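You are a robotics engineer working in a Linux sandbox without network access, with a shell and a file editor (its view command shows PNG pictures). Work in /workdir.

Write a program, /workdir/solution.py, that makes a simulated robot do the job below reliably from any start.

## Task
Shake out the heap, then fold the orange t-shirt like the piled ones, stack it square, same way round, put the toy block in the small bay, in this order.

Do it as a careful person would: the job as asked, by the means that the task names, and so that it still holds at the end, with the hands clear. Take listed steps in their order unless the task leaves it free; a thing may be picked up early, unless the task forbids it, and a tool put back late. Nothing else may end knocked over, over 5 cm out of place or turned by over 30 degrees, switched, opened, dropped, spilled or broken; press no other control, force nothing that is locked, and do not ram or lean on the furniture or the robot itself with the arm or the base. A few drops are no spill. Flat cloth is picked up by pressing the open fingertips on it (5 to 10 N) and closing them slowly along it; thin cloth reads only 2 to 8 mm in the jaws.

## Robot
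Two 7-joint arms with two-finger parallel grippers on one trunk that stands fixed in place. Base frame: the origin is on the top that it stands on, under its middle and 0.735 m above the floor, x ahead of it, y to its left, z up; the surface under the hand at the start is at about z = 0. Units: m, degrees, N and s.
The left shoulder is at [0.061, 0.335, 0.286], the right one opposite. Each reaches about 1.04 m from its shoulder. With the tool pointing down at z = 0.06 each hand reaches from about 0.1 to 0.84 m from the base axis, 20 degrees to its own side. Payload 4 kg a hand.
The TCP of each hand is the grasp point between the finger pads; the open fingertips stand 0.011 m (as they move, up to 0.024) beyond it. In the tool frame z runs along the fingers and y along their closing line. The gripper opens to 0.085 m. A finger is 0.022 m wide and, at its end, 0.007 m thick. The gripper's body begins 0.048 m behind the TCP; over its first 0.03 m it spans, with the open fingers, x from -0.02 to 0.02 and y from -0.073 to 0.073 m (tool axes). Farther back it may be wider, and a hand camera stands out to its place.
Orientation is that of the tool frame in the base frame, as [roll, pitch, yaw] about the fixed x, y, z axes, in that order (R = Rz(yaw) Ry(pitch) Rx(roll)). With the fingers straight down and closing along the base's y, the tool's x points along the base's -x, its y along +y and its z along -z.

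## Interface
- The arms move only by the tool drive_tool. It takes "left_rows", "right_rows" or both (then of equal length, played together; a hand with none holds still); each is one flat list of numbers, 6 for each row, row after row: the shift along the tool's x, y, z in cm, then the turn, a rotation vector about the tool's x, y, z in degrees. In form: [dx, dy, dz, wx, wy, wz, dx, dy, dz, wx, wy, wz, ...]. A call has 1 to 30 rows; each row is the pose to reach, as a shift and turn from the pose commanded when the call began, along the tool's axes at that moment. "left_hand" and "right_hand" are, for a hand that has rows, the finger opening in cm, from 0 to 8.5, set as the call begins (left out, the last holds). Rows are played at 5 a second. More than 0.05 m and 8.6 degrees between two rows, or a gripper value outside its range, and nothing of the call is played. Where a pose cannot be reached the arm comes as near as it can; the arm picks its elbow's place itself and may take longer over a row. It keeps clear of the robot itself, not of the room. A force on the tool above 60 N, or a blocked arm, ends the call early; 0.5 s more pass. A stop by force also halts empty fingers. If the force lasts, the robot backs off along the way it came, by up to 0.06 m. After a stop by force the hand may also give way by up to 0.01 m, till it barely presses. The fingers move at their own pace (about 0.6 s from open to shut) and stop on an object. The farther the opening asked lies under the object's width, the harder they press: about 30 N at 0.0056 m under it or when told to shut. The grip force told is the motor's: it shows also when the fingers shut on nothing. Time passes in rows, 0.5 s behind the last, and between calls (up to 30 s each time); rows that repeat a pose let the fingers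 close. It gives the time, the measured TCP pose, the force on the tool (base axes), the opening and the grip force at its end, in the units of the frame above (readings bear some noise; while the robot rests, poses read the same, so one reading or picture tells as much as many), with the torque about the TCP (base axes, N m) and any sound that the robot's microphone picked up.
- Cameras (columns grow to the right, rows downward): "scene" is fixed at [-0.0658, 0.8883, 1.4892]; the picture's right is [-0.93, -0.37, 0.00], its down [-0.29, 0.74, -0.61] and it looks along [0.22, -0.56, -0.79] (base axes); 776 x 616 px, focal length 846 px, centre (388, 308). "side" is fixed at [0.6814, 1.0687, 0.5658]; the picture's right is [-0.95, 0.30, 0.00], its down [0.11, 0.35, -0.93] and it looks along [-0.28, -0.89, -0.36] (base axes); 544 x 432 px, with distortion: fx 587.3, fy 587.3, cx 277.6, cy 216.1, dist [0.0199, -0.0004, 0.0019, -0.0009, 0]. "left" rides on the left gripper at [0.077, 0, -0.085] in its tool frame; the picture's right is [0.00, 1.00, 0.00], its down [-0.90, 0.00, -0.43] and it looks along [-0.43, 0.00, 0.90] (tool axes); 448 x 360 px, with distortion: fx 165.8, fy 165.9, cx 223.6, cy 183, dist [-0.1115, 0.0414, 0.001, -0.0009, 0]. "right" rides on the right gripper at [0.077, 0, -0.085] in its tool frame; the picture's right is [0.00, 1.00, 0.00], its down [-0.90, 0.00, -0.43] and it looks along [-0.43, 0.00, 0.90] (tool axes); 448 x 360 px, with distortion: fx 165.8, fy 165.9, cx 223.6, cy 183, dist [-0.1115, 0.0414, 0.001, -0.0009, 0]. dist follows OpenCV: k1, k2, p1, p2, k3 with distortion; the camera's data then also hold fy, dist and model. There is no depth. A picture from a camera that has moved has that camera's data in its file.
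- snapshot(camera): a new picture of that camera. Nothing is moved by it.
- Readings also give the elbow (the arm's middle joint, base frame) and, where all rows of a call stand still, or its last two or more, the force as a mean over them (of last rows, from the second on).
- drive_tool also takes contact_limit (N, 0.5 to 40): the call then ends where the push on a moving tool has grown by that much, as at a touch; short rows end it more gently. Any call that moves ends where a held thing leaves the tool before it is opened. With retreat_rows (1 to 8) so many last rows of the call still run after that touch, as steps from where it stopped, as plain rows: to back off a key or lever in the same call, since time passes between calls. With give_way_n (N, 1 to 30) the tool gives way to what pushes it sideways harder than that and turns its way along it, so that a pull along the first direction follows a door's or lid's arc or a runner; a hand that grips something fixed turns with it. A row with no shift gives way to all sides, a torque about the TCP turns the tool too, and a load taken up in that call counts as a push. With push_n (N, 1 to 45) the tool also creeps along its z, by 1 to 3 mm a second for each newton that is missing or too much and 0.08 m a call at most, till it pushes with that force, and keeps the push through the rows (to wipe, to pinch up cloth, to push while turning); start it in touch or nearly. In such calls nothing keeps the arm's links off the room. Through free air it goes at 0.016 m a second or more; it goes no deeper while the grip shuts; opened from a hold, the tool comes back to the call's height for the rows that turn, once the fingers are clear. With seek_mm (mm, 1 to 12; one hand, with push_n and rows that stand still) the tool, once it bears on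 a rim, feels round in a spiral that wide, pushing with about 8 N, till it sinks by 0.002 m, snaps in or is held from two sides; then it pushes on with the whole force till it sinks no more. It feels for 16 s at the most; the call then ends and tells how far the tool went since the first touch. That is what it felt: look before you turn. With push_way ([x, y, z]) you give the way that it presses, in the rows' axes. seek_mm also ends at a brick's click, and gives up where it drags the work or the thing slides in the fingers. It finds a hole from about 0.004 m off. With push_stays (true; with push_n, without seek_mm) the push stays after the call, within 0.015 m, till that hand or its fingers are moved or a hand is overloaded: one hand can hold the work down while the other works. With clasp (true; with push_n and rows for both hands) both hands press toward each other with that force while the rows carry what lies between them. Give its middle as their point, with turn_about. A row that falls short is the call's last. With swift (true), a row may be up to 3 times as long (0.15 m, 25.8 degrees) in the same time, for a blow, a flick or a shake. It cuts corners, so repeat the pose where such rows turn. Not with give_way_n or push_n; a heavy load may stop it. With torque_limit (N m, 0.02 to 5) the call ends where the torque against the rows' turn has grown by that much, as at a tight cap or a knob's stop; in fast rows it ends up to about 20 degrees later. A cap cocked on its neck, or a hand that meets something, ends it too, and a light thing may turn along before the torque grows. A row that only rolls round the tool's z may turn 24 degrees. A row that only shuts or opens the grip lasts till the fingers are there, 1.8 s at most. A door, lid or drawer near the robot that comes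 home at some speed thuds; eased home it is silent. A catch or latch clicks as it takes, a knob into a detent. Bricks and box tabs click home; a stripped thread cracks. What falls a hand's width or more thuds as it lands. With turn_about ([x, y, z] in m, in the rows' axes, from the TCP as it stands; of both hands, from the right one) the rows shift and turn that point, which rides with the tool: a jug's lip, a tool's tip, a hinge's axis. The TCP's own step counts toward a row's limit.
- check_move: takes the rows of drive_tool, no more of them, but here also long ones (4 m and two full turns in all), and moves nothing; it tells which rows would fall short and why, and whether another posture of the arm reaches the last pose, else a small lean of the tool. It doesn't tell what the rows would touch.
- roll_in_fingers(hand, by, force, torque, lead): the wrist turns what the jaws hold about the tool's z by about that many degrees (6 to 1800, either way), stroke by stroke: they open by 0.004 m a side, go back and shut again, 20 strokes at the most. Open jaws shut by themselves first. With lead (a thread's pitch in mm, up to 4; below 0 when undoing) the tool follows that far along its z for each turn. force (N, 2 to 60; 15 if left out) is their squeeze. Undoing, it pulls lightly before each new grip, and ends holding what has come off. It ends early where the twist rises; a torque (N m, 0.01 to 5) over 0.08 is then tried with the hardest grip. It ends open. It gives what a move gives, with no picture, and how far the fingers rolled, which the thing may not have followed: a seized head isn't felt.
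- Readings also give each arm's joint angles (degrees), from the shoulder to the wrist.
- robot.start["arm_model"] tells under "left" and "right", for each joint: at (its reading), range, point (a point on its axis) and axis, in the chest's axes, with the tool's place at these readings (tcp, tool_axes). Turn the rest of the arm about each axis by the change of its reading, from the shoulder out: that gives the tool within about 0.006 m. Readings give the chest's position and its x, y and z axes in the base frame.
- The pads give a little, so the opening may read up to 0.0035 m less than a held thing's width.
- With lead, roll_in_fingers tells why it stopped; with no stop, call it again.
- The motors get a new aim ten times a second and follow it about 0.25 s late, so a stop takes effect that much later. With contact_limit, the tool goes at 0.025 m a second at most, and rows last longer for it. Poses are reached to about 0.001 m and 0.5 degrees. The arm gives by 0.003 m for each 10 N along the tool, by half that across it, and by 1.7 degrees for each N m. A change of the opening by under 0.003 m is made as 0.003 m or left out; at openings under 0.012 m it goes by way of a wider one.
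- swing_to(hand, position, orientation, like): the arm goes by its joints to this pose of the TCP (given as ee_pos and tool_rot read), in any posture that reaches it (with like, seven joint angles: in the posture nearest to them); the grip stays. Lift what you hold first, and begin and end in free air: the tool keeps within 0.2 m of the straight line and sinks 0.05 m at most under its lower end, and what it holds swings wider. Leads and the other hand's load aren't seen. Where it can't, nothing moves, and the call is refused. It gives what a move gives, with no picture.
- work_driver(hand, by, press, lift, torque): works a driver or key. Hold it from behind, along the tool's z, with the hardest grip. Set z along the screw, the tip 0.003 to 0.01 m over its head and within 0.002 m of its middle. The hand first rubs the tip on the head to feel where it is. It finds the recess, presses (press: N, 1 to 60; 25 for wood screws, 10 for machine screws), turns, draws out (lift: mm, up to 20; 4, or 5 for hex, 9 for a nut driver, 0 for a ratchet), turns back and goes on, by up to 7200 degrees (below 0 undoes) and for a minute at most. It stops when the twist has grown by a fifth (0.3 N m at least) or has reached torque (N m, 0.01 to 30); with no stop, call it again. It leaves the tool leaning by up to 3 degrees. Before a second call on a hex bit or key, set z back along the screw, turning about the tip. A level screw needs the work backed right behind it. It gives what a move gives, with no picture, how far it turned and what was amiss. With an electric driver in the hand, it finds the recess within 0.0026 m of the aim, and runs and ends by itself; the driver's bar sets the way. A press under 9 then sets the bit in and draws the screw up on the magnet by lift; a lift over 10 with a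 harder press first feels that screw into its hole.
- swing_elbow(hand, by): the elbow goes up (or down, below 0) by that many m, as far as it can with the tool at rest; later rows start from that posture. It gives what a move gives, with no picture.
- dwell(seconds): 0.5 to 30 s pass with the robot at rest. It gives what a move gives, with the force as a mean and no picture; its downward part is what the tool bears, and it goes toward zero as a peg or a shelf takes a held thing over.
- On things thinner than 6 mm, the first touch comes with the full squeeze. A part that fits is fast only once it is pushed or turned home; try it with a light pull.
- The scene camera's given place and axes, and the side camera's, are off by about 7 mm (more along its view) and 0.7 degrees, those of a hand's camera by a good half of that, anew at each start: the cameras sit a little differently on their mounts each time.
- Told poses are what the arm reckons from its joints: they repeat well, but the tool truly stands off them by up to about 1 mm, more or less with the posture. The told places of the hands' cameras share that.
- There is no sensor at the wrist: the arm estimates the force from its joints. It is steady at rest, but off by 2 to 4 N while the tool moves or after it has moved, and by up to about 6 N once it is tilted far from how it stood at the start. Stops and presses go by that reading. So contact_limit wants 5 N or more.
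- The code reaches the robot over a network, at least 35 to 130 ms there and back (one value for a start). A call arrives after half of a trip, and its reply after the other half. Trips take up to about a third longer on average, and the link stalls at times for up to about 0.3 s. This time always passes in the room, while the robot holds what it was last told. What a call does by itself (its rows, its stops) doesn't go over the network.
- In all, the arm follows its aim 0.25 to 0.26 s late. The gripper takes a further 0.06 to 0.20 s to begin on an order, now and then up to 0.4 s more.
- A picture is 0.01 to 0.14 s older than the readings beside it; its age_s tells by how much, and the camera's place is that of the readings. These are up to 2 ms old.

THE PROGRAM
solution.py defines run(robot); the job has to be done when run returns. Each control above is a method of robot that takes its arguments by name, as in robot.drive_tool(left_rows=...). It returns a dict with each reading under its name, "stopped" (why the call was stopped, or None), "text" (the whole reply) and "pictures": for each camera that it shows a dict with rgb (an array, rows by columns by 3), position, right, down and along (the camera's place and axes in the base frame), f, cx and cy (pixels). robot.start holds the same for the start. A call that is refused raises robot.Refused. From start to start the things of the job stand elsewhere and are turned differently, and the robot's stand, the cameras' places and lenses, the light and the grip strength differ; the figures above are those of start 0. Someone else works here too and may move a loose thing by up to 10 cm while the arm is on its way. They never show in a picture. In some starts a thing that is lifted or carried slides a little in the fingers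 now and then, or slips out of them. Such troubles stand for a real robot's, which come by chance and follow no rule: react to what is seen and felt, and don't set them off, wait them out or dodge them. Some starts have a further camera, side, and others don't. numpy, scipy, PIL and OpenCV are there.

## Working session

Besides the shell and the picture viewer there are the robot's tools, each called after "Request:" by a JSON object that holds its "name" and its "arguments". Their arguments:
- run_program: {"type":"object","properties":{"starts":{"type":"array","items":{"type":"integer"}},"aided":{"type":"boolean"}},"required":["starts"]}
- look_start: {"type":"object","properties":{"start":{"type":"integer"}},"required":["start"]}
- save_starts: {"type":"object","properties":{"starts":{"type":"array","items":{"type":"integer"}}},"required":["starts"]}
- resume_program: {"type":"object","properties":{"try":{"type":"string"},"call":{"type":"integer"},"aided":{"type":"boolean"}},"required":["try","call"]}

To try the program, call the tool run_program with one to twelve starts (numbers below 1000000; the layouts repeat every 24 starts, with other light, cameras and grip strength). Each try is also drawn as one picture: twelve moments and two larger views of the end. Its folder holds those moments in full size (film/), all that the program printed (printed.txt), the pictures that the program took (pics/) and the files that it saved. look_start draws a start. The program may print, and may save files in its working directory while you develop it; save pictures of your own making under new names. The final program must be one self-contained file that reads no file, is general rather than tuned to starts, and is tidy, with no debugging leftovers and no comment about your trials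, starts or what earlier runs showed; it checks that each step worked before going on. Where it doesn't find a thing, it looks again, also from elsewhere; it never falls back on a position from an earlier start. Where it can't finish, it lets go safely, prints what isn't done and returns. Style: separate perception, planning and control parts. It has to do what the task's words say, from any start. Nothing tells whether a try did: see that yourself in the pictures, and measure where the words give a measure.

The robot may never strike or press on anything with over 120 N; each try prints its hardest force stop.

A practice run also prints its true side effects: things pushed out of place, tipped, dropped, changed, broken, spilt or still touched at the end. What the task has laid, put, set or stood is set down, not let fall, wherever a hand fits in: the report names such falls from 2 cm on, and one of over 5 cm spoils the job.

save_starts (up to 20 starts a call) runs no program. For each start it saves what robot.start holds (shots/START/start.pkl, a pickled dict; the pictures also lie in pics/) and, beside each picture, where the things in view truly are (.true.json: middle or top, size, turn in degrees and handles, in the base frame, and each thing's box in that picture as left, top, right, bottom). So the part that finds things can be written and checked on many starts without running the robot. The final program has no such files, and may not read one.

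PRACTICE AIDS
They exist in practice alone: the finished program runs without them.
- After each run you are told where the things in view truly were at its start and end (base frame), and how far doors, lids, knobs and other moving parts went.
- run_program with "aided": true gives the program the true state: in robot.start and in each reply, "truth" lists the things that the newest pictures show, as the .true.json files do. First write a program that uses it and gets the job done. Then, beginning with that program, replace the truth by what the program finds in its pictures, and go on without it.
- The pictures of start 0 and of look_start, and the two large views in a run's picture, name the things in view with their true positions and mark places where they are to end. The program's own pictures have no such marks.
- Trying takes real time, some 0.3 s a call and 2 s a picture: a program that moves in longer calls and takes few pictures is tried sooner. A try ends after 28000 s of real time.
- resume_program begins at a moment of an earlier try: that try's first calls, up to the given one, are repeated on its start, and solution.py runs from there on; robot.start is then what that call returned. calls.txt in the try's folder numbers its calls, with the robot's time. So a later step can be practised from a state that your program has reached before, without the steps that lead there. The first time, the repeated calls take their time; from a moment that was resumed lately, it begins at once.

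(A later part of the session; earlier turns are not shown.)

```bash
cd /workdir; cat src/d_ctl.py src/e_job.py
```

```text
# ----------------------------------------------------------------- control

def distance(places, axes, place, axis):
    """How far poses lie from one pose, with ten degrees counting as 12 mm."""
    turns = Rotation.from_matrix(axis.T @ axes).magnitude()
    return np.hypot(np.linalg.norm(places - place, axis=1), 0.07 * turns)


class Arms:
    """Plays planned motions on the robot and keeps its latest readings."""

    ROWS_A_CALL, SPARE_CALLS = 10, 8
    FIRM_HOLD, THICKEST_CLOTH, DRIFT = 0.0014, 0.014, 0.05

    def __init__(self, robot):
        self.robot, self.reading = robot, robot.start
        self.pose, self.aim, self.holding = {}, {}, ()
        for hand in HANDS:
            heading = bearing(hand, self.measured(hand)[0][:2]) - SIDE[hand] * self.joints(hand)[6]
            self.pose[hand] = np.array([0, 0, 0, heading, 0, 0])
        self.adopt_measured()
        self.offsets = {hand: mount_offset(View(robot.start["pictures"][hand], self.opening(hand)), *self.measured(hand))
                        for hand in HANDS}

    def measured(self, hand):
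        return (np.array(self.reading[hand + "_ee_pos"], float),
                Rotation.from_euler("xyz", self.reading[hand + "_tool_rot"], degrees=True).as_matrix())

    def joints(self, hand):
        return self.reading[hand + "_joint angles"]

    def opening(self, hand):
        return self.reading[hand + "_grip_width"]

    def view(self, camera, reply=None):
        picture = (reply or self.robot.snapshot(camera=camera))["pictures"][camera]
        return View(picture, self.opening(camera), self.offsets[camera]) if camera in HANDS else View(picture)

    def adopt_measured(self, hands=HANDS):
        """Go on from where the hands really are."""
        for hand in hands:
            tcp, axes = self.aim[hand] = self.measured(hand)
            lean = normalised(axes[:2, 2]) * math.degrees(math.acos(min(1, -axes[2, 2])))
            pose = np.r_[tcp + TCP_TO_TIP * axes[:, 2], self.pose[hand][3], lean]
            turn = tool_axes(pose).T @ axes
            pose[3] -= heading_of(turn[:2, 0])
            pose[2] -= fingertip(pose, axes)[2] - pose[2]
            self.pose[hand] = pose

    def raise_elbows(self, untangle=False):
        """The plans count on the elbows being up; on their own they drift sideways, and a wrist may flip over."""
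        for hand in HANDS:
            tcp, axes = self.aim[hand]
            usual = np.clip(elbow_up_joints(hand, tcp, axes), -172, 172)
            drift = Frame(SHOULDER[hand], -SIDE[hand] * usual[0]).local(self.reading[hand + "_elbow"])[1]
            tangled = abs(usual - self.joints(hand)).max() > 70
            if (untangle and tangled) or (abs(drift) > self.DRIFT and not tangled and self.pose[hand][2] > 0.035):
                with contextlib.suppress(self.robot.Refused):
                    self.reading = self.robot.swing_to(hand=hand, position=tcp.tolist(), like=usual.tolist(),
                                                       orientation=Rotation.from_matrix(axes).as_euler("xyz", degrees=True).tolist())
            elif abs(drift) > 2 * self.DRIFT and self.pose[hand][2] > 0.035:
                with contextlib.suppress(self.robot.Refused):
                    self.reading = self.robot.swing_elbow(hand=hand, by=0.2)
                    self.aim[hand] = self.measured(hand)

    def encode(self, rows):
        """Pairs of poses as the robot's rows, and as each tool's places and axes."""
        arguments, aims = {}, {}
        for hand in HANDS:
            poses = np.array([row[hand] for row in rows])
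            axes = tool_axes(poses)
            tcp = fingertip(poses, axes) - TCP_TO_TIP * axes[:, :, 2]
            origin, frame = self.aim[hand]
            turns = Rotation.from_matrix(frame.T @ axes).as_rotvec(degrees=True)
            arguments[hand + "_rows"] = np.c_[100 * (tcp - origin) @ frame, turns].round(4).ravel().tolist()
            aims[hand] = tcp, axes
        return arguments, aims

    def can_follow(self, motion):
        """Whether the robot, by its own reckoning, gets through a motion from where it stands."""
        keys = np.unique(np.linspace(0, len(motion) - 1, 30).round().astype(int))
        with contextlib.suppress(self.robot.Refused):
            return "short by" not in self.robot.check_move(**self.encode([motion[k].ways for k in keys])[0])["text"]
        return False

    def drive(self, rows, **options):
        """Pass these pairs of poses in one call. Returns how many lie behind: an arm may balk on the way."""
        arguments, aims = self.encode(rows)
        self.reading = self.robot.drive_tool(**arguments, **options)
        misses = np.max([distance(*aims[hand], *self.measured(hand)) for hand in HANDS], axis=0)
        stopped, astray = self.reading["stopped"], misses[-1] > 0.016
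        balked = not stopped and (astray or "short by" in self.reading["text"])
        last = misses.argmin() if balked else len(rows) - 1
        for hand in HANDS:
            self.pose[hand], self.aim[hand] = rows[last][hand], (aims[hand][0][last], aims[hand][1][last])
        if stopped or balked:
            self.adopt_measured()
        if (stopped and (astray or "contact_limit" not in options)) or misses[last] > 0.045:
            raise Setback(stopped or "a hand fell short of its path")
        return last + 1

    def rows(self, motion):
        """The beats, cut into rows that are short enough for the robot."""
        rows, last = [], self.pose
        for beat in motion:
            turn = 24 if beat.pace == SWIFT else 8
            changes = {hand: beat.ways[hand] - last[hand] for hand in HANDS}
            count = max(max(np.linalg.norm(change[:3]) / beat.pace, np.linalg.norm(change[3:]) * 1.15 / turn)
                        for change in changes.values())
            count = max(1, math.ceil(count - 1e-6))
            rows += [beat._replace(ways={hand: last[hand] + changes[hand] * (k + 1) / count for hand in HANDS})
                     for k in range(count)]
            last = beat.ways
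        return rows

    def follow(self, motion, flying, elbows_up, **options):
        """Go through beats of one manner in several calls, watching the elbows and what the hands hold."""
        most = 14 if "swift" in options else self.ROWS_A_CALL
        for _ in range(len(self.rows(motion)) // most + self.SPARE_CALLS):
            if elbows_up and not flying:
                self.raise_elbows()
            rows = self.rows(motion)
            count = math.ceil(len(rows) / math.ceil(len(rows) / most))
            motion = rows[self.drive([row.ways for row in rows[:count]], **options):]
            flying = "swift" in options
            if self.empty(self.holding):
                raise Setback("what was held has slipped out of the fingers")
            if self.reading["stopped"] or not motion:
                return
        raise Setback("an arm cannot follow its path")

    def set_grip(self, hands, opening, sink=0.0):
        row = {hand: self.pose[hand] - (0, 0, sink * (hand in hands), 0, 0, 0) for hand in HANDS}
        self.drive([row], **{hand + "_hand": 100 * opening for hand in hands})

    def empty(self, hands, least=0.0005):
        return [hand for hand in hands if self.opening(hand) < least]

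    def shut(self, hands, opening):
        """Shut the fingers; those that get too little for a firm hold try again a little lower."""
        self.set_grip(hands, 0)
        for _ in range(3):
            missed = self.empty(hands, self.FIRM_HOLD)
            if missed and opening < 0.06:
                self.set_grip(missed, opening, sink=-0.008)
                self.set_grip(missed, opening, sink=0.0095)
                self.set_grip(missed, 0)
        if self.empty(hands, self.FIRM_HOLD):
            raise Setback("the fingers got no firm hold")
        if opening < 0.06 and max(map(self.opening, hands)) > self.THICKEST_CLOTH:
            raise Setback("the fingers have caught something other than cloth")
        self.holding = hands

    def play(self, motion, elbows_up=True):
        """Go through the beats in runs of the same grip and manner, watching what the hands hold."""
        def manner(beat):
            return {"swift": True} if beat.pace == SWIFT else {"contact_limit": 8} if beat.pace == FEEL else {}
        runs, opening, flying, floor = [], 0, False, {}
        for beat in motion:
            if runs and beat.grip is None and runs[-1][0].grip != 0 and manner(beat) == manner(runs[-1][0]):
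                runs[-1].append(beat)
            else:
                runs.append([beat])
        for run in runs:
            options, hands = manner(run[0]), run[0].hands
            if run[0].grip == 0:
                self.shut(hands, opening)
                continue
            if run[0].grip:
                opening, self.holding = run[0].grip, [hand for hand in self.holding if hand not in hands]
                options.update({hand + "_hand": 100 * opening for hand in hands})
            for beat, (hand, height) in itertools.product(run, floor.items()):
                beat.ways[hand][2] = max(beat.ways[hand][2], height)
            self.follow(run, flying, elbows_up, **options)
            flying = "swift" in options
            floor = {hand: self.pose[hand][2] for hand in hands if self.reading["stopped"]}

    def let_go(self):
        """Set down whatever is still held, open the fingers and lift the hands clear."""
        def shift(heights, **beat):
            poses = {hand: np.r_[pose[:2], heights.get(hand, pose[2]), pose[3:]] for hand, pose in self.pose.items()}
            with contextlib.suppress(Setback, self.robot.Refused):
                self.play([Beat(poses, **beat)])
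        held, self.holding = [hand for hand in self.holding if not self.empty([hand])], ()
        if held:
            shift({hand: min(self.pose[hand][2], 0.1) for hand in held})
            shift({hand: min(self.pose[hand][2], BLOCK_GRIP) for hand in held}, pace=FEEL)
        shift({}, grip=max(0.03, *(min(self.opening(hand) + 0.015, 0.08) for hand in HANDS)))
        shift({hand: max(self.pose[hand][2], 0.12) for hand in HANDS})

# --------------------------------------------------------------------- job

class Job:
    """The steps in their order. Each has a check by eye and is repeated while the check fails."""

    def __init__(self, robot):
        self.arms, self.troubles = Arms(robot), (Setback, robot.Refused)
        self.cameras = list(robot.start["pictures"])
        self.first_views = [self.arms.view(camera, robot.start) for camera in self.cameras]
        self.room = self.views = self.laid = self.place = self.sleeves = self.shirt = self.folded = None
        self.pile = self.tray = self.block = None
        self.on_pile = self.in_bay = False

    def steps(self):
        return [("finding the things", self.is_surveyed, self.survey, 3),
                ("shaking out the shirt", self.is_spread, self.spread, 12),
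                ("folding its sides", self.is_narrow, self.fold_side, 5),
                ("folding it in half", self.is_halved, self.fold_in_half, 3),
                ("stacking it", self.is_stacked, self.stack, 3),
                ("putting the block in the small bay", self.is_tidy, self.put_block_away, 9)]

    def persist(self, check, act, tries):
        """Returns why the step is not done, or None."""
        reason = None
        for tries_left in range(tries, -1, -1):
            try:
                if check():
                    return None
                if tries_left:
                    reason = "it does not look right"
                    act()
            except self.troubles as trouble:
                reason, self.views = str(trouble), None
                self.arms.let_go()
        return reason

    def plan(self, choices, equals):
        motions = plan_motions(self.room, choices, self.arms.pose, equals)
        if not motions:
            raise Setback("the arms have no clear way")
        self.views = None
        return motions

    def move(self, choices):
        self.arms.play(self.plan(choices, len(choices))[0])

    def fold(self, choices, equals=1):
        """Play the first choice that the arms get through in one flow, without stops to raise the elbows."""
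        motions = self.plan(choices, equals)
        smooth = next(filter(self.arms.can_follow, motions), None)
        self.arms.play(smooth or motions[0], elbows_up=smooth is None)

    def look(self, frame):
        """Both hands' views from above a place; they stay good until something is moved."""
        if self.views is None:
            self.move(overview(frame.origin, frame.heading))
            self.arms.raise_elbows(untangle=True)
            self.views = {hand: self.arms.view(hand) for hand in HANDS}
        return self.views

    def look_closely(self, hand, frame, height, alone=False):
        choices = camera_over(hand, frame.origin, frame.heading, height)
        self.move(with_other_aside(self.room, hand, choices) if alone else choices)
        self.arms.raise_elbows(untangle=True)
        return self.arms.view(hand)

    def search(self, name, find, views=()):
        """Find a thing in these views, or else in new ones from other places over the table."""
        thing = find(views)
        for place in LOOKOUTS:
            if thing is None:
                with contextlib.suppress(Setback):
                    self.move(overview(np.array(place), self.room.wall.heading))
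                thing = find([self.arms.view(camera) for camera in self.cameras])
        return found(thing, name)

    def search_block(self, views=()):
        return self.search("block", lambda views: find_block(views, self.room.wall, self.tray), views)

    def over_shirt(self, views, heading):
        """The place from which to look down on the shirt, no nearer to the wall than the shelf allows."""
        ahead, left = self.room.wall.local(self.search("shirt", lambda views: spot(views, ORANGE, TABLE_GREY), views))
        return Frame(self.room.wall.at(min(ahead, -0.3), left), heading)

    def see_shirt(self, height):
        place = self.over_shirt(self.look(self.place).values(), self.place.heading)
        if np.linalg.norm(place.origin - self.place.origin) > 0.1:
            self.place, self.views = place, None
        return cloth_outline(self.look(self.place).values(), self.place.origin, height)

    def see_pile(self, views=()):
        place = None if self.pile is None else self.pile.origin
        for _ in range(3):
            if place is None:
                place = self.search("pile", lambda views: spot(views, TEAL, TRAY_WOOD), views)
            self.room.widen(place, 0.16)
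            view = self.look_closely("right", Frame(place, self.room.wall.heading), 0.3)
            pile, place, views = find_pile(view), None, [view]
            if pile:
                self.pile, self.tray = pile, find_tray(view, pile)
                self.room.widen(self.tray.corners(), 0.045)
                return view
        raise Setback("the pile is not in sight")

    def is_surveyed(self):
        return self.laid is not None

    def survey(self):
        self.arms.raise_elbows(untangle=True)
        views, right_hand = self.first_views, self.arms.pose["right"][:2]
        self.room = Room(find_back_wall(views) or Frame((0.75, 0), 0), right_hand)
        self.place = self.over_shirt(views, self.room.wall.heading)
        views = views + list(self.look(self.place).values())
        cloth = found(find_cloth(self.views.values(), TABLE_GRID, 0.005), "heap")
        self.room = Room(self.search("back wall", find_back_wall, views), right_hand)
        self.block = self.search_block(views)
        views.append(self.see_pile(views))
        self.room.note("block", self.block, BLOCK_SIZE)
        self.room.note("tray", self.tray, TRAY_RIM)
        self.room.note("pile", self.pile, PILE_TOP)
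        solids = [self.tray, self.block, Box((0, 0), 0, 0.14, 0.18)] + [Box(SHOULDER[hand], 0, 0.1, 0.1) for hand in HANDS]
        self.laid = choose_work_place(self.room, free_room([view for view in views if view.on_hand], cloth, solids))

    def is_spread(self):
        outline, self.shirt = self.see_shirt(0.004), None
        self.sleeves = Sleeves(outline, self.laid.heading)
        with contextlib.suppress(Setback):
            self.shirt = Spread(outline, self.laid.heading)
        if not (self.shirt and self.sleeves.apart and self.shirt.is_even(self.sleeves, 0.37)):
            return False
        self.place = Frame(self.shirt.frame.at(-0.21), self.shirt.frame.heading)
        return True

    def spread(self):
        """Do the next thing that the shirt needs to come to lie flat, by how it lies now."""
        if self.sleeves.apart and self.sleeves.shoulders_out:
            self.fold(close_collar(self.sleeves))
            self.sleeves, self.shirt = Sleeves(self.see_shirt(0.004), self.laid.heading), None
        seams = self.shirt and self.shirt.is_even(self.sleeves, 0.24) and find_seams(self.views, self.shirt.top)
        near, self.place = self.place.origin, Frame(self.laid.at(-0.19), self.laid.heading)
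        if not self.sleeves.apart:
            self.move([shake_out(find_sleeves(self.views, near, self.room.wall.heading), self.laid)])
        elif seams:
            self.fold(open_collar(self.shirt.frame, seams))
        else:
            self.move([shake_again(self.sleeves, self.laid, self.tray)])

    def unfolded_sides(self):
        return [sign for sign in (1, -1)
                if max(sign * self.shirt.cuff(sign)[1], sign * self.shirt.side(sign, -0.025)) > FOLD_WIDTH / 2 + 0.045]

    def is_narrow(self):
        self.shirt = Shape(self.see_shirt(0.006), self.shirt.frame)
        return not self.unfolded_sides()

    def fold_side(self):
        shirt, sign = self.shirt, self.unfolded_sides()[0]
        self.fold(fold_side(shirt.frame, sign, shirt.side(sign, -0.025), shirt.side(sign, -0.1), shirt.cuff(sign)), 6)

    def see_folded(self, outline, heading):
        self.folded = Shape(outline, fitted_box(outline, heading))
        return self.folded.frame

    def back_corners(self, inset):
        """Where to pinch the back end of the folded shirt, near its two sides."""
        sides = {hand: self.folded.side(SIDE[hand], 0.035 - self.folded.frame.length / 2) - SIDE[hand] * inset for hand in HANDS}
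        return {hand: (self.folded.back(left), left) for hand, left in sides.items()}

    def is_halved(self):
        return self.see_folded(self.see_shirt(0.012), self.place.heading).length < 0.26

    def fold_in_half(self):
        strip = self.folded.frame
        self.place = Frame(strip.at(0.1), strip.heading)
        self.fold(fold_in_half(strip, self.back_corners(0.017)))

    def is_stacked(self):
        if not self.on_pile:
            return False
        view = self.look_closely("right", self.pile, 0.3, alone=True)
        self.tray = find_tray(view, self.pile)
        packet = self.see_folded(cloth_outline([view], self.pile.origin, PILE_TOP + 0.012), self.pile.heading)
        return np.linalg.norm(packet.origin - self.pile.origin) < 0.022 and abs(wrap(packet.heading - self.pile.heading)) < 10

    def stack(self):
        if not (self.folded.frame.length < 0.26 if self.on_pile else self.is_halved()):
            raise Setback("the folded shirt has come undone")
        if not self.on_pile:
            self.see_pile()
        self.room.forget("pile")
        self.fold(stack(self.folded.frame, self.back_corners(0.024), self.pile, PILE_TOP * self.on_pile))
        self.on_pile = True
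        self.room.note("pile", self.pile, PILE_TOP + 0.025)

    def bay(self):
        return Frame(self.tray.at(self.tray.length / 2 - BAY_INSET), self.tray.heading)

    def is_tidy(self):
        if self.in_bay:
            self.in_bay = block_is_in(self.look_closely("right", self.bay(), 0.2, alone=True), self.bay())
        return self.in_bay

    def block_stays(self, view, leeway):
        """Whether the block is where it was thought to be; either way it is then known anew."""
        before, self.block = self.block, self.search_block([view])
        return np.linalg.norm(self.block.origin - before.origin) < leeway

    def put_block_away(self):
        self.room.forget("block", "tray")
        bay = self.bay()
        cost, hand = min((block_hold(self.room, hand, [self.block, bay])[0], hand) for hand in HANDS)
        side = np.sign(bay.local(self.block.origin)[1])
        target, route, floor = bay, [bay.at(0, 0.19 * side), bay.origin], BAY_FLOOR
        if cost > 12 and np.linalg.norm(self.block.origin - self.place.origin) > 0.1:
            target, route, floor = self.place, [self.place.origin], 0.0
            hand = min(HANDS, key=lambda hand: block_hold(self.room, hand, [self.block, target])[0])
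        above = Frame(self.block.origin, bearing(hand, self.block.origin))
        if not self.block_stays(self.look_closely(hand, above, 0.14, alone=True), 0.04):
            return
        for _ in range(2):
            beats = move_block(hand, self.block, route, floor, *block_hold(self.room, hand, [self.block, target])[1:])
            self.move(with_other_aside(self.room, hand, [beats[:1]]))
            if self.block_stays(self.arms.view(hand), 0.012):
                self.in_bay = target is bay
                self.move(with_other_aside(self.room, hand, [beats]))
                self.block = target
                return


def found(thing, name):
    if thing is None:
        raise Setback(f"the {name} is not in sight")
    return thing


def run(robot):
    job = Job(robot)
    steps = job.steps()
    for number, (name, check, act, tries) in enumerate(steps):
        reason = job.persist(check, act, tries)
        if reason:
            print(f"Stopped at {name}: {reason}. Not done:", "; ".join(step[0] for step in steps[number:]))
            return
    print("The shirt is folded and stacked, and the block is in the small bay.")
```

```bash
cd /workdir; cat build.sh; cat exp/dbg.py; ls exp tools; tail -30 solution.py
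```

```text
#!/bin/bash
cd /workdir; cat src/a_head.py src/b_see.py src/c_plan.py src/d_ctl.py src/e_job.py "$@" > solution.py

# ================= practice wrapper (not part of the final program)
import os, re, pickle, time, traceback
_log = open('log.txt', 'w')
def log(*a):
    _log.write(' '.join(str(x) for x in a) + '\n'); _log.flush()
np.set_printoptions(precision=3, suppress=True, linewidth=200)

class Tap:
    def __init__(s, robot):
        s.r = robot; s.start = robot.start; s.Refused = robot.Refused; s.tag = 'x'; s.truth = {}; s.n = 0; s.note(robot.start); s.used = {}
    def note(s, r):
        t = r.get('truth') or []
        for th in (t.get('things', t) if isinstance(t, dict) else t):
            old = s.truth.get(th['name']); s.truth[th['name']] = th
            if old and 'centre' in th and 'orange' not in th['name'] and np.abs(np.subtract(old['centre'], th['centre'])).max() > 0.003: log('  MOVED', th['name'], old['centre'], th['centre'], th.get('yaw'), th.get('tilt'))
            if 'orange' in th['name'] and (not old or old['centre'] != th['centre']): log('  truth', th['centre'], th['own_corners'], th['neck'], th['lies_open'], th['top_z'], th.get('corners'))
    def snapshot(s, camera):
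        r = s.r.snapshot(camera=camera); s.n += 1; s.note(r); key = (s.tag, camera); s.used[key] = k = s.used.get(key, -1) + 1
        name = '%s%s_%s' % (s.tag, 'abcdefghijklmnopqrstuvwxyz'[k % 26] if k else '', camera); log('   #%d snap' % s.n, name)
        pickle.dump(r['pictures'][camera], open(name + '.pkl', 'wb')); return r
    def __getattr__(s, name):
        def call(**k):
            t = time.time()
            try: r = getattr(s.r, name)(**k)
            except s.Refused as e: log('   REFUSED', name, {a: b for a, b in k.items() if 'rows' not in a}, str(e)[:300]); raise
            s.n += 1
            log('   #%d' % s.n, name, len(k.get('left_rows', [])) // 6, {a: (round(b, 3) if isinstance(b, float) else b) for a, b in k.items() if 'rows' not in a}, 't', r.get('time_s'), 'real %.0f' % (time.time() - t), r.get('stopped'))
            if 'left_ee_pos' in r:
                for h in HANDS: log('     ', h[0], r[h + '_ee_pos'], r[h + '_contact_force'], 'w', r[h + '_grip_width'], r[h + '_gripper_force'], np.round(r[h + '_joint angles']).astype(int))
            if name == 'check_move': log('      check', r['text'][:200].replace('\n', ' ')); return r
            extra = [l for l in r['text'].split('\n') if l and not l.startswith(('left_', 'right_', 'time_s', 'chest')) and 'joints allow' not in l]
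            if extra: log('      !', extra)
            return r
        return call

def F(f): return 'None' if f is None else '%s %.1f' % (f.origin, f.heading) + (' %.3f x %.3f' % (f.length, f.width) if hasattr(f, 'length') else '')

def explain(room, motion):
    g = globals(); real = g['penalty']; out = []
    names = 'far near j6 j7 az j2 straight flip shelf back side table pole fixed'.split()
    for k, b in enumerate(motion):
        B = {}; row = []
        for h in HANDS:
            got = []; g['penalty'] = lambda x: (got.append(float(np.max(x))), real(x))[1]
            B[h] = room.posture(h, b.ways[h][None])[0][0]; g['penalty'] = real
            row += ['%s.%s %.3f' % (h[0], n, v) for n, v in zip(names, got) if v > 0.008]
        d = np.linalg.norm(B['left'][:, None] - B['right'], axis=2) - RADII[:, None] - RADII
        if d.min() < 0.012: row.append('pair%s %.3f' % (list(map(int, np.unravel_index(d.argmin(), d.shape))), d.min()))
        if row: out.append('%d%s:' % (k, '*' if b.grip == 0 else '') + ' '.join(row))
    if out: log('     ?', ' | '.join(out))

_plan_motions, _run, TAP = plan_motions, run, None
def plan_motions(room, choices, start, reluctance):
    motions = _plan_motions(room, choices, start, reluctance); log(TAP.tag, 'strain 0', 'choices', len(choices), 'clear', len(motions)); return motions
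_play = Arms.play
def play(arms, motion, elbows_up=True):
    if JOB and JOB[0].room: explain(JOB[0].room, motion)
    for h in HANDS: log('    ', h[0], ' '.join('%d:%d,%d' % (b.ways[h][3], *np.rint(b.ways[h][4:])) + ('*' if b.grip == 0 else '') for b in motion))
    log('     elbows_up', elbows_up, 'alone' if len({b.hands for b in motion if b.grip is not None}) > 1 and TAP.tag == 'side' else ''); return _play(arms, motion, elbows_up)
Arms.play = play
JOB = []; _init = Job.__init__
def init(job, robot): _init(job, robot); JOB[:] = [job]
Job.__init__ = init

TAGS = dict(survey='sv', spread='spread', is_spread='s1', fold_side='side', is_narrow='s3', fold_in_half='half', is_halved='s4',
            stack='stack', is_stacked='s5', put_block_away='block', is_tidy='s6')
def traced(name):
    inner = getattr(Job, name)
    def outer(job, *a):
        outer_tag = TAP.tag; TAP.tag = TAGS[name]; t0 = time.process_time()
        try: r = inner(job, *a)
        except Setback as e: log('SETBACK', name, e); raise
        T = TAP.truth; note = ''
        if name == 'survey':
            note = ['cal', *(1000 * job.arms.offsets[h] for h in HANDS), 'wall', F(job.room.wall), 'side %.3f' % (job.room.wall.at(0, job.room.side_wall)[1]), 'block', F(job.block), 'pile', F(job.pile), 'tray', F(job.tray), 'laid', F(job.laid)]
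        if name == 'is_spread' and job.shirt: s = job.shirt; note = [F(s.frame), 'w %.3f len %.3f' % (s.width, s.length), 'twist %.0f' % wrap(s.frame.heading - job.sleeves.frame.heading), job.sleeves.apart, job.sleeves.shoulders_out, s.frame.local(list(job.sleeves.tips.values())).ravel()]
        if name == 'is_narrow': note = [job.shirt.cuff(1), job.shirt.cuff(-1), 'hem %.3f %.3f' % (job.shirt.side(1, -.025), job.shirt.side(-1, -.025))]
        if name in ('is_halved', 'is_stacked') and job.folded and (name == 'is_halved' or job.on_pile):
            loc = job.folded.local; b = job.folded.frame; note = [F(b), 'all', np.ptp(loc, axis=0), 'widths', np.array([np.ptp(loc[abs(loc[:, 0] - a * b.length) < 0.005, 1]) if (abs(loc[:, 0] - a * b.length) < 0.005).any() else 0 for a in np.linspace(-0.42, 0.42, 6)])]
            if name == 'is_stacked': note += ['off', job.pile.local(b.origin), '%.1f' % wrap(b.heading - job.pile.heading)]
        if name == 'stack' and 'folded teal t-shirt' not in T: note = ['pile true', F(job.pile)]
        if name == 'put_block_away': note = [F(job.block), job.in_bay]
        if name in ('survey', 'stack') and 'folded teal t-shirt' in T:
            t = T['folded teal t-shirt']; P = Frame(t['centre'], t['yaw'] + 90); note = list(note) + ['pile true', F(P), 'pile err', P.local(job.pile.origin), '%.1f' % wrap(job.pile.heading - P.heading), 'bay err', job.bay().origin - T['small bay']['top'][:2]]
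        log('=', name, r, *note, 'cpu %.1f' % (time.process_time() - t0)); TAP.tag = outer_tag; return r
    setattr(Job, name, outer)
for _name in TAGS: traced(_name)

def named(name, tag):
    inner = globals()[name]
    def outer(*a):
        if TAP.tag == 'spread': TAP.tag = tag
        return inner(*a)
    globals()[name] = outer
for _n, _t in (('shake_out', 'heap'), ('open_collar', 'flap'), ('close_collar', 'close'), ('shake_again', 'again')): named(_n, _t)

_drive = Arms.drive
def drive(arms, paths, **o):
    n = _drive(arms, paths, **o); log('      off', *(np.round(1000 * (arms.measured(h)[0] - arms.aim[h][0]), 1) for h in HANDS), *(['BALK', n, len(paths)] if n < len(paths) else [])); return n
Arms.drive = drive

_stays = Job.block_stays
def stays(job, view, leeway):
    before = job.block; r = _stays(job, view, leeway); t = TAP.truth.get('toy block', {})
    log('= stays', r, F(before), '->', F(job.block), 'true', t.get('centre'), t.get('yaw')); return r
Job.block_stays = stays

def run(robot):
    global TAP
    m = re.search(r'start(\d+)', os.getcwd()); number = int(m.group(1)) if m else 0
    TAP = Tap(robot); VARY(number // 24 % 12); log('tune', TUNE)
    try: _run(TAP)
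    except Exception: log('CRASH', traceback.format_exc()); print('crash')
exp:
base.py
dbg.py
dry.py
dry2.py
e1.py
e2.py
e3.py
e4.py
job5.py
rooms.py
vary0.py
vary10.py
vary11.py
vary16.py
vary17.py
vary18.py
vary19.py
vary22.py
vary23.py
vary24.py
vary25.py

tools:
cal.py
cal2.py
chain.py
collar.py
crease.py
cyc.py
drawn.py
dry.py
fin.py
first.py
flap.py
flap2.py
flaps16.py
flapsort.py
flare.py
geo.py
grips.py
half.py
heapgrip.py
joints.py
kin.py
mock.py
mock2.py
mont.py
neck.py
neckrow.py
overlay.py
place.py
rooms.py
s.py
seq.py
sidefolds.py
sides.py
st.py
stages.py
swivel.py
v.py
    globals()[name] = outer
for _n, _t in (('shake_out', 'heap'), ('open_collar', 'flap'), ('close_collar', 'close'), ('shake_again', 'again')): named(_n, _t)

_drive = Arms.drive
def drive(arms, paths, **o):
    n = _drive(arms, paths, **o); log('      off', *(np.round(1000 * (arms.measured(h)[0] - arms.aim[h][0]), 1) for h in HANDS), *(['BALK', n, len(paths)] if n < len(paths) else [])); return n
Arms.drive = drive

_stays = Job.block_stays
def stays(job, view, leeway):
    before = job.block; r = _stays(job, view, leeway); t = TAP.truth.get('toy block', {})
    log('= stays', r, F(before), '->', F(job.block), 'true', t.get('centre'), t.get('yaw')); return r
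Job.block_stays = stays

def run(robot):
    global TAP
    m = re.search(r'start(\d+)', os.getcwd()); number = int(m.group(1)) if m else 0
    TAP = Tap(robot); VARY(number // 24 % 12); log('tune', TUNE)
    try: _run(TAP)
    except Exception: log('CRASH', traceback.format_exc()); print('crash')

L0, L1, L2 = (-0.008, -0.015, -41, -15), (-0.012, -0.002, 0, -15), (-0.011, -0.012, -41, 15)
R0, R1, R2 = (0.007, -0.022, -114, 20), (0.017, -0.044, -114, 20), (0.02, -0.044, -145, 12)
HEAPS = [(L1, R0, 60), (L0, R0, 30), (L2, R0, 70), (L0, R1, 70), (L1, R1, 60), (L1, R2, 90)]
def VARY(k):
    a, b, HANGING['left'] = HEAPS[k % 6]; TUNE['heap'] = dict(left=a, right=b)
def _run(robot):
    job = Job(robot)
    if job.persist(job.is_surveyed, job.survey, 3): return
    job.persist(job.is_spread, job.spread, 2)
```

Request:
{"name": "run_program", "arguments": {"starts": [3173,3197,3221,3245,3269,3293,3328,3352,3376,3400,3424,3448], "aided": true}}

```text
start 3173: the program ran to its end; ended at 86 s after 39 calls; force stops 0; side effects: none; picture: runs/025_start3173/film.png
truly, at the start (base frame, m): orange t-shirt middle [0.716, 0.005, 0.032], its own corners (two of the hem, then the upper outer ends) [[0.637, 0.004, 0.001], [0.71, 0.009, 0.001], [0.762, -0.095, 0.001], [0.664, 0.084, 0.001]], the middle of its top edge [0.799, -0.021, 0.005], 21% lying open; toy block middle [0.37, 0.342, 0.02], turned -108.0 degrees; small bay top [0.261, -0.289, 0.005], turned -111.0 degrees; folded teal t-shirt middle [0.421, -0.347, 0.036], turned -110.0 degrees; folded blue t-shirt middle [0.427, -0.356, 0.015], turned -113.0 degrees; memory tray middle [0.39, -0.339, 0.009], turned -111.0 degrees
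truly, at the end (base frame, m): orange t-shirt middle [0.35, 0.102, 0.004], its own corners (two of the hem, then the upper outer ends) [[0.457, 0.346, 0.002], [0.622, 0.078, 0.008], [0.381, -0.145, 0.013], [0.157, 0.249, 0.017]], the middle of its top edge [0.197, 0.015, 0.002], 93% lying open; toy block middle [0.37, 0.342, 0.02], turned -108.0 degrees; small bay top [0.261, -0.289, 0.005], turned -111.0 degrees

start 3197: the program ran to its end; ended at 89 s after 41 calls; force stops 0; side effects: none; picture: runs/025_start3197/film.png
truly, at the start (base frame, m): orange t-shirt middle [0.716, 0.005, 0.032], its own corners (two of the hem, then the upper outer ends) [[0.637, 0.004, 0.001], [0.71, 0.009, 0.001], [0.762, -0.095, 0.001], [0.664, 0.084, 0.001]], the middle of its top edge [0.799, -0.021, 0.005], 21% lying open; toy block middle [0.37, 0.342, 0.02], turned -108.0 degrees; small bay top [0.261, -0.289, 0.005], turned -111.0 degrees; folded teal t-shirt middle [0.421, -0.347, 0.036], turned -110.0 degrees; folded blue t-shirt middle [0.427, -0.356, 0.015], turned -113.0 degrees; memory tray middle [0.39, -0.339, 0.009], turned -111.0 degrees
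truly, at the end (base frame, m): orange t-shirt middle [0.345, 0.103, 0.005], its own corners (two of the hem, then the upper outer ends) [[0.434, 0.35, 0.002], [0.613, 0.094, 0.002], [0.386, -0.135, 0.018], [0.159, 0.235, 0.003]], the middle of its top edge [0.214, 0.013, 0.005], 90% lying open; toy block middle [0.37, 0.342, 0.02], turned -108.0 degrees; small bay top [0.261, -0.289, 0.005], turned -111.0 degrees

start 3221: the program ran to its end; ended at 79 s after 37 calls; force stops 0; side effects: none; picture: runs/025_start3221/film.png
truly, at the start (base frame, m): orange t-shirt middle [0.716, 0.005, 0.032], its own corners (two of the hem, then the upper outer ends) [[0.637, 0.004, 0.001], [0.71, 0.009, 0.001], [0.762, -0.095, 0.001], [0.664, 0.084, 0.001]], the middle of its top edge [0.799, -0.021, 0.005], 21% lying open; toy block middle [0.37, 0.342, 0.02], turned -108.0 degrees; small bay top [0.261, -0.289, 0.005], turned -111.0 degrees; folded teal t-shirt middle [0.421, -0.347, 0.036], turned -110.0 degrees; memory tray middle [0.39, -0.339, 0.009], turned -111.0 degrees; folded blue t-shirt middle [0.427, -0.356, 0.015], turned -113.0 degrees
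truly, at the end (base frame, m): orange t-shirt middle [0.354, 0.113, 0.004], its own corners (two of the hem, then the upper outer ends) [[0.482, 0.343, 0.012], [0.624, 0.073, 0.002], [0.369, -0.143, 0.01], [0.177, 0.276, 0.003]], the middle of its top edge [0.19, 0.03, 0.002], 95% lying open; toy block middle [0.37, 0.342, 0.02], turned -108.0 degrees; small bay top [0.261, -0.289, 0.005], turned -111.0 degrees

start 3245: the program ran to its end; ended at 92 s after 45 calls; force stops 0; side effects: none; picture: runs/025_start3245/film.png
truly, at the start (base frame, m): orange t-shirt middle [0.716, 0.005, 0.032], its own corners (two of the hem, then the upper outer ends) [[0.637, 0.004, 0.001], [0.71, 0.009, 0.001], [0.762, -0.095, 0.001], [0.664, 0.084, 0.001]], the middle of its top edge [0.799, -0.021, 0.005], 21% lying open; toy block middle [0.37, 0.342, 0.02], turned -108.0 degrees; small bay top [0.261, -0.289, 0.005], turned -111.0 degrees; folded teal t-shirt middle [0.421, -0.347, 0.036], turned -110.0 degrees; memory tray middle [0.39, -0.339, 0.009], turned -111.0 degrees; folded blue t-shirt middle [0.427, -0.356, 0.015], turned -113.0 degrees
truly, at the end (base frame, m): orange t-shirt middle [0.359, 0.078, 0.005], its own corners (two of the hem, then the upper outer ends) [[0.479, 0.308, 0.009], [0.625, 0.035, 0.004], [0.367, -0.171, 0.001], [0.185, 0.235, 0.003]], the middle of its top edge [0.213, 0.013, 0.01], 90% lying open; toy block middle [0.37, 0.342, 0.02], turned -108.0 degrees; small bay top [0.261, -0.289, 0.005], turned -111.0 degrees; folded teal t-shirt middle [0.421, -0.347, 0.036], turned -110.0 degrees

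start 3269: the program ran to its end; ended at 80 s after 40 calls; force stops 0; side effects: none; picture: runs/025_start3269/film.png
truly, at the start (base frame, m): orange t-shirt middle [0.716, 0.005, 0.032], its own corners (two of the hem, then the upper outer ends) [[0.637, 0.004, 0.001], [0.71, 0.009, 0.001], [0.762, -0.095, 0.001], [0.664, 0.084, 0.001]], the middle of its top edge [0.799, -0.021, 0.005], 21% lying open; toy block middle [0.37, 0.342, 0.02], turned -108.0 degrees; small bay top [0.261, -0.289, 0.005], turned -111.0 degrees; folded teal t-shirt middle [0.421, -0.347, 0.036], turned -110.0 degrees; folded blue t-shirt middle [0.427, -0.356, 0.015], turned -113.0 degrees; memory tray middle [0.39, -0.339, 0.009], turned -111.0 degrees; blue towel middle [0.727, -0.367, 0.01], its own corners [[0.596, -0.551, 0.001], [0.817, -0.59, 0.001], [0.802, -0.139, 0.001], [0.628, -0.177, 0.001]], 59% lying open
truly, at the end (base frame, m): orange t-shirt middle [0.342, 0.088, 0.005], its own corners (two of the hem, then the upper outer ends) [[0.474, 0.315, 0.002], [0.609, 0.041, 0.007], [0.358, -0.154, 0.003], [0.162, 0.244, 0.003]], the middle of its top edge [0.222, 0.02, 0.02], 90% lying open; toy block middle [0.37, 0.342, 0.02], turned -108.0 degrees; small bay top [0.261, -0.289, 0.005], turned -111.0 degrees

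start 3293: the program ran to its end; ended at 81 s after 39 calls; force stops 0; side effects: none; picture: runs/025_start3293/film.png
truly, at the start (base frame, m): orange t-shirt middle [0.716, 0.005, 0.032], its own corners (two of the hem, then the upper outer ends) [[0.637, 0.004, 0.001], [0.71, 0.009, 0.001], [0.762, -0.095, 0.001], [0.664, 0.084, 0.001]], the middle of its top edge [0.799, -0.021, 0.005], 21% lying open; toy block middle [0.37, 0.342, 0.02], turned -108.0 degrees; small bay top [0.261, -0.289, 0.005], turned -111.0 degrees; folded teal t-shirt middle [0.421, -0.347, 0.036], turned -110.0 degrees; folded blue t-shirt middle [0.427, -0.356, 0.015], turned -113.0 degrees; memory tray middle [0.39, -0.339, 0.009], turned -111.0 degrees
truly, at the end (base frame, m): orange t-shirt middle [0.374, 0.085, 0.004], its own corners (two of the hem, then the upper outer ends) [[0.481, 0.332, 0.002], [0.646, 0.066, 0.002], [0.409, -0.158, 0.001], [0.169, 0.232, 0.015]], the middle of its top edge [0.22, -0.009, 0.002], 94% lying open; toy block middle [0.37, 0.342, 0.02], turned -108.0 degrees; small bay top [0.261, -0.289, 0.005], turned -111.0 degrees

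start 3328: the program ran to its end; ended at 78 s after 35 calls; force stops 0; side effects: none; picture: runs/025_start3328/film.png
truly, at the start (base frame, m): orange t-shirt middle [0.645, 0.215, 0.032], its own corners (two of the hem, then the upper outer ends) [[0.565, 0.215, 0.001], [0.638, 0.219, 0.001], [0.688, 0.114, 0.001], [0.594, 0.295, 0.001]], the middle of its top edge [0.727, 0.188, 0.005], 20% lying open; toy block middle [0.373, 0.562, 0.02], turned -97.0 degrees; small bay top [0.223, -0.242, 0.005], turned -73.0 degrees; folded teal t-shirt middle [0.384, -0.187, 0.036], turned -71.0 degrees; folded blue t-shirt middle [0.397, -0.188, 0.015], turned -74.0 degrees; memory tray middle [0.355, -0.2, 0.009], turned -73.0 degrees
truly, at the end (base frame, m): orange t-shirt middle [0.376, 0.18, 0.005], its own corners (two of the hem, then the upper outer ends) [[0.368, 0.446, 0.002], [0.631, 0.274, 0.01], [0.505, -0.007, 0.004], [0.146, 0.231, 0.003]], the middle of its top edge [0.312, 0.068, 0.017], 90% lying open; toy block middle [0.373, 0.562, 0.02], turned -97.0 degrees; small bay top [0.223, -0.242, 0.005], turned -73.0 degrees

start 3352: the program ran to its end; ended at 148 s after 68 calls; force stops 0; side effects: none; picture: runs/025_start3352/film.png
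truly, at the start (base frame, m): orange t-shirt middle [0.645, 0.215, 0.032], its own corners (two of the hem, then the upper outer ends) [[0.565, 0.215, 0.001], [0.638, 0.219, 0.001], [0.688, 0.114, 0.001], [0.594, 0.295, 0.001]], the middle of its top edge [0.727, 0.188, 0.005], 20% lying open; toy block middle [0.373, 0.562, 0.02], turned -97.0 degrees; small bay top [0.223, -0.242, 0.005], turned -73.0 degrees; folded teal t-shirt middle [0.384, -0.187, 0.036], turned -71.0 degrees; folded blue t-shirt middle [0.397, -0.188, 0.015], turned -74.0 degrees; memory tray middle [0.355, -0.2, 0.009], turned -73.0 degrees
truly, at the end (base frame, m): orange t-shirt middle [0.339, 0.251, 0.005], its own corners (two of the hem, then the upper outer ends) [[0.4, 0.506, 0.002], [0.608, 0.272, 0.006], [0.414, 0.023, 0.016], [0.134, 0.367, 0.009]], the middle of its top edge [0.222, 0.154, 0.004], 90% lying open; toy block middle [0.373, 0.562, 0.02], turned -97.0 degrees; small bay top [0.223, -0.242, 0.005], turned -73.0 degrees
truly, parts that move: brown shipping box left bottom flap turns from 90 (shut) to 0 (open) degrees: 0 at the start, 0 to 0 on the way, 0 at the end; brown shipping box front bottom flap turns from 90 (shut) to 0 (open) degrees: 0 at the start, 0 to 0 on the way, 0 at the end; brown shipping box back bottom flap turns from 90 (shut) to 0 (open) degrees: 0 at the start, 0 to 0 on the way, 0 at the end

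start 3376: the program ran to its end; ended at 87 s after 43 calls; force stops 0; side effects: none; picture: runs/025_start3376/film.png
truly, at the start (base frame, m): orange t-shirt middle [0.645, 0.215, 0.032], its own corners (two of the hem, then the upper outer ends) [[0.565, 0.215, 0.001], [0.638, 0.219, 0.001], [0.688, 0.114, 0.001], [0.594, 0.295, 0.001]], the middle of its top edge [0.727, 0.188, 0.005], 20% lying open; toy block middle [0.373, 0.562, 0.02], turned -97.0 degrees; small bay top [0.223, -0.242, 0.005], turned -73.0 degrees; folded teal t-shirt middle [0.384, -0.187, 0.036], turned -71.0 degrees; folded blue t-shirt middle [0.397, -0.188, 0.015], turned -74.0 degrees; memory tray middle [0.355, -0.2, 0.009], turned -73.0 degrees
truly, at the end (base frame, m): orange t-shirt middle [0.309, 0.23, 0.004], its own corners (two of the hem, then the upper outer ends) [[0.57, 0.286, 0.004], [0.45, -0.003, 0.007], [0.131, 0.061, 0.012], [0.327, 0.463, 0.003]], the middle of its top edge [0.148, 0.302, 0.002], 93% lying open; toy block middle [0.373, 0.562, 0.02], turned -97.0 degrees; small bay top [0.223, -0.242, 0.005], turned -73.0 degrees; folded teal t-shirt middle [0.384, -0.187, 0.036], turned -71.0 degrees; folded blue t-shirt middle [0.397, -0.188, 0.015], turned -74.0 degrees

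start 3400: the program ran to its end; ended at 78 s after 36 calls; force stops 0; side effects: none; picture: runs/025_start3400/film.png
truly, at the start (base frame, m): orange t-shirt middle [0.645, 0.215, 0.032], its own corners (two of the hem, then the upper outer ends) [[0.565, 0.215, 0.001], [0.638, 0.219, 0.001], [0.688, 0.114, 0.001], [0.594, 0.295, 0.001]], the middle of its top edge [0.727, 0.188, 0.005], 20% lying open; toy block middle [0.373, 0.562, 0.02], turned -97.0 degrees; small bay top [0.223, -0.242, 0.005], turned -73.0 degrees; folded teal t-shirt middle [0.384, -0.187, 0.036], turned -71.0 degrees; folded blue t-shirt middle [0.397, -0.188, 0.015], turned -74.0 degrees; memory tray middle [0.355, -0.2, 0.009], turned -73.0 degrees
truly, at the end (base frame, m): orange t-shirt middle [0.391, 0.215, 0.004], its own corners (two of the hem, then the upper outer ends) [[0.443, 0.474, 0.002], [0.661, 0.255, 0.002], [0.473, -0.008, 0.001], [0.167, 0.317, 0.003]], the middle of its top edge [0.255, 0.093, 0.003], 94% lying open; toy block middle [0.373, 0.562, 0.02], turned -97.0 degrees; small bay top [0.223, -0.242, 0.005], turned -73.0 degrees
truly, parts that move: brown shipping box left bottom flap turns from 90 (shut) to 0 (open) degrees: 0 at the start, 0 to 0 on the way, 0 at the end; brown shipping box front bottom flap turns from 90 (shut) to 0 (open) degrees: 0 at the start, 0 to 0 on the way, 0 at the end; brown shipping box back bottom flap turns from 90 (shut) to 0 (open) degrees: 0 at the start, 0 to 0 on the way, 0 at the end; brown shipping box right bottom flap turns from 90 (shut) to 0 (open) degrees: -0 at the start, -0 to -0 on the way, -0 at the end

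start 3424: the program ran to its end; ended at 78 s after 37 calls; force stops 0; side effects: child tee is still touched; picture: runs/025_start3424/film.png
truly, at the start (base frame, m): orange t-shirt middle [0.645, 0.215, 0.032], its own corners (two of the hem, then the upper outer ends) [[0.565, 0.215, 0.001], [0.638, 0.219, 0.001], [0.688, 0.114, 0.001], [0.594, 0.295, 0.001]], the middle of its top edge [0.727, 0.188, 0.005], 20% lying open; toy block middle [0.373, 0.562, 0.02], turned -97.0 degrees; small bay top [0.223, -0.242, 0.005], turned -73.0 degrees; folded teal t-shirt middle [0.384, -0.187, 0.036], turned -71.0 degrees; folded blue t-shirt middle [0.397, -0.188, 0.015], turned -74.0 degrees; memory tray middle [0.355, -0.2, 0.009], turned -73.0 degrees
truly, at the end (base frame, m): orange t-shirt middle [0.324, 0.236, 0.005], its own corners (two of the hem, then the upper outer ends) [[0.396, 0.492, 0.002], [0.594, 0.25, 0.009], [0.396, 0.017, 0.001], [0.12, 0.352, 0.021]], the middle of its top edge [0.185, 0.127, 0.002], 92% lying open; toy block middle [0.373, 0.562, 0.02], turned -97.0 degrees; small bay top [0.223, -0.242, 0.005], turned -73.0 degrees
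truly, parts that move: brown shipping box left bottom flap turns from 90 (shut) to 0 (open) degrees: 0 at the start, 0 to 0 on the way, 0 at the end; brown shipping box front bottom flap turns from 90 (shut) to 0 (open) degrees: 0 at the start, 0 to 0 on the way, 0 at the end; brown shipping box back bottom flap turns from 90 (shut) to 0 (open) degrees: 0 at the start, 0 to 0 on the way, 0 at the end

start 3448: the program ran to its end; ended at 81 s after 39 calls; force stops 0; side effects: none; picture: runs/025_start3448/film.png
truly, at the start (base frame, m): orange t-shirt middle [0.645, 0.215, 0.032], its own corners (two of the hem, then the upper outer ends) [[0.565, 0.215, 0.001], [0.638, 0.219, 0.001], [0.688, 0.114, 0.001], [0.594, 0.295, 0.001]], the middle of its top edge [0.727, 0.188, 0.005], 20% lying open; toy block middle [0.373, 0.562, 0.02], turned -97.0 degrees; small bay top [0.223, -0.242, 0.005], turned -73.0 degrees; folded teal t-shirt middle [0.384, -0.187, 0.036], turned -71.0 degrees; folded blue t-shirt middle [0.397, -0.188, 0.015], turned -74.0 degrees; memory tray middle [0.355, -0.2, 0.009], turned -73.0 degrees
truly, at the end (base frame, m): orange t-shirt middle [0.304, 0.237, 0.005], its own corners (two of the hem, then the upper outer ends) [[0.566, 0.29, 0.002], [0.44, 0.004, 0.011], [0.214, 0.127, 0.031], [0.303, 0.472, 0.003]], the middle of its top edge [0.132, 0.307, 0.002], 88% lying open; toy block middle [0.373, 0.562, 0.02], turned -97.0 degrees; small bay top [0.223, -0.242, 0.005], turned -73.0 degrees; folded teal t-shirt middle [0.384, -0.187, 0.036], turned -71.0 degrees; folded blue t-shirt middle [0.397, -0.188, 0.015], turned -74.0 degrees
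truly, parts that move: brown shipping box left bottom flap turns from 90 (shut) to 0 (open) degrees: 0 at the start, 0 to 0 on the way, 0 at the end; brown shipping box front bottom flap turns from 90 (shut) to 0 (open) degrees: 0 at the start, 0 to 0 on the way, 0 at the end; brown shipping box back bottom flap turns from 90 (shut) to 0 (open) degrees: 0 at the start, 0 to 0 on the way, 0 at the end; brown shipping box right bottom flap turns from 90 (shut) to 0 (open) degrees: -0 at the start, -0 to -0 on the way, -0 at the end
```

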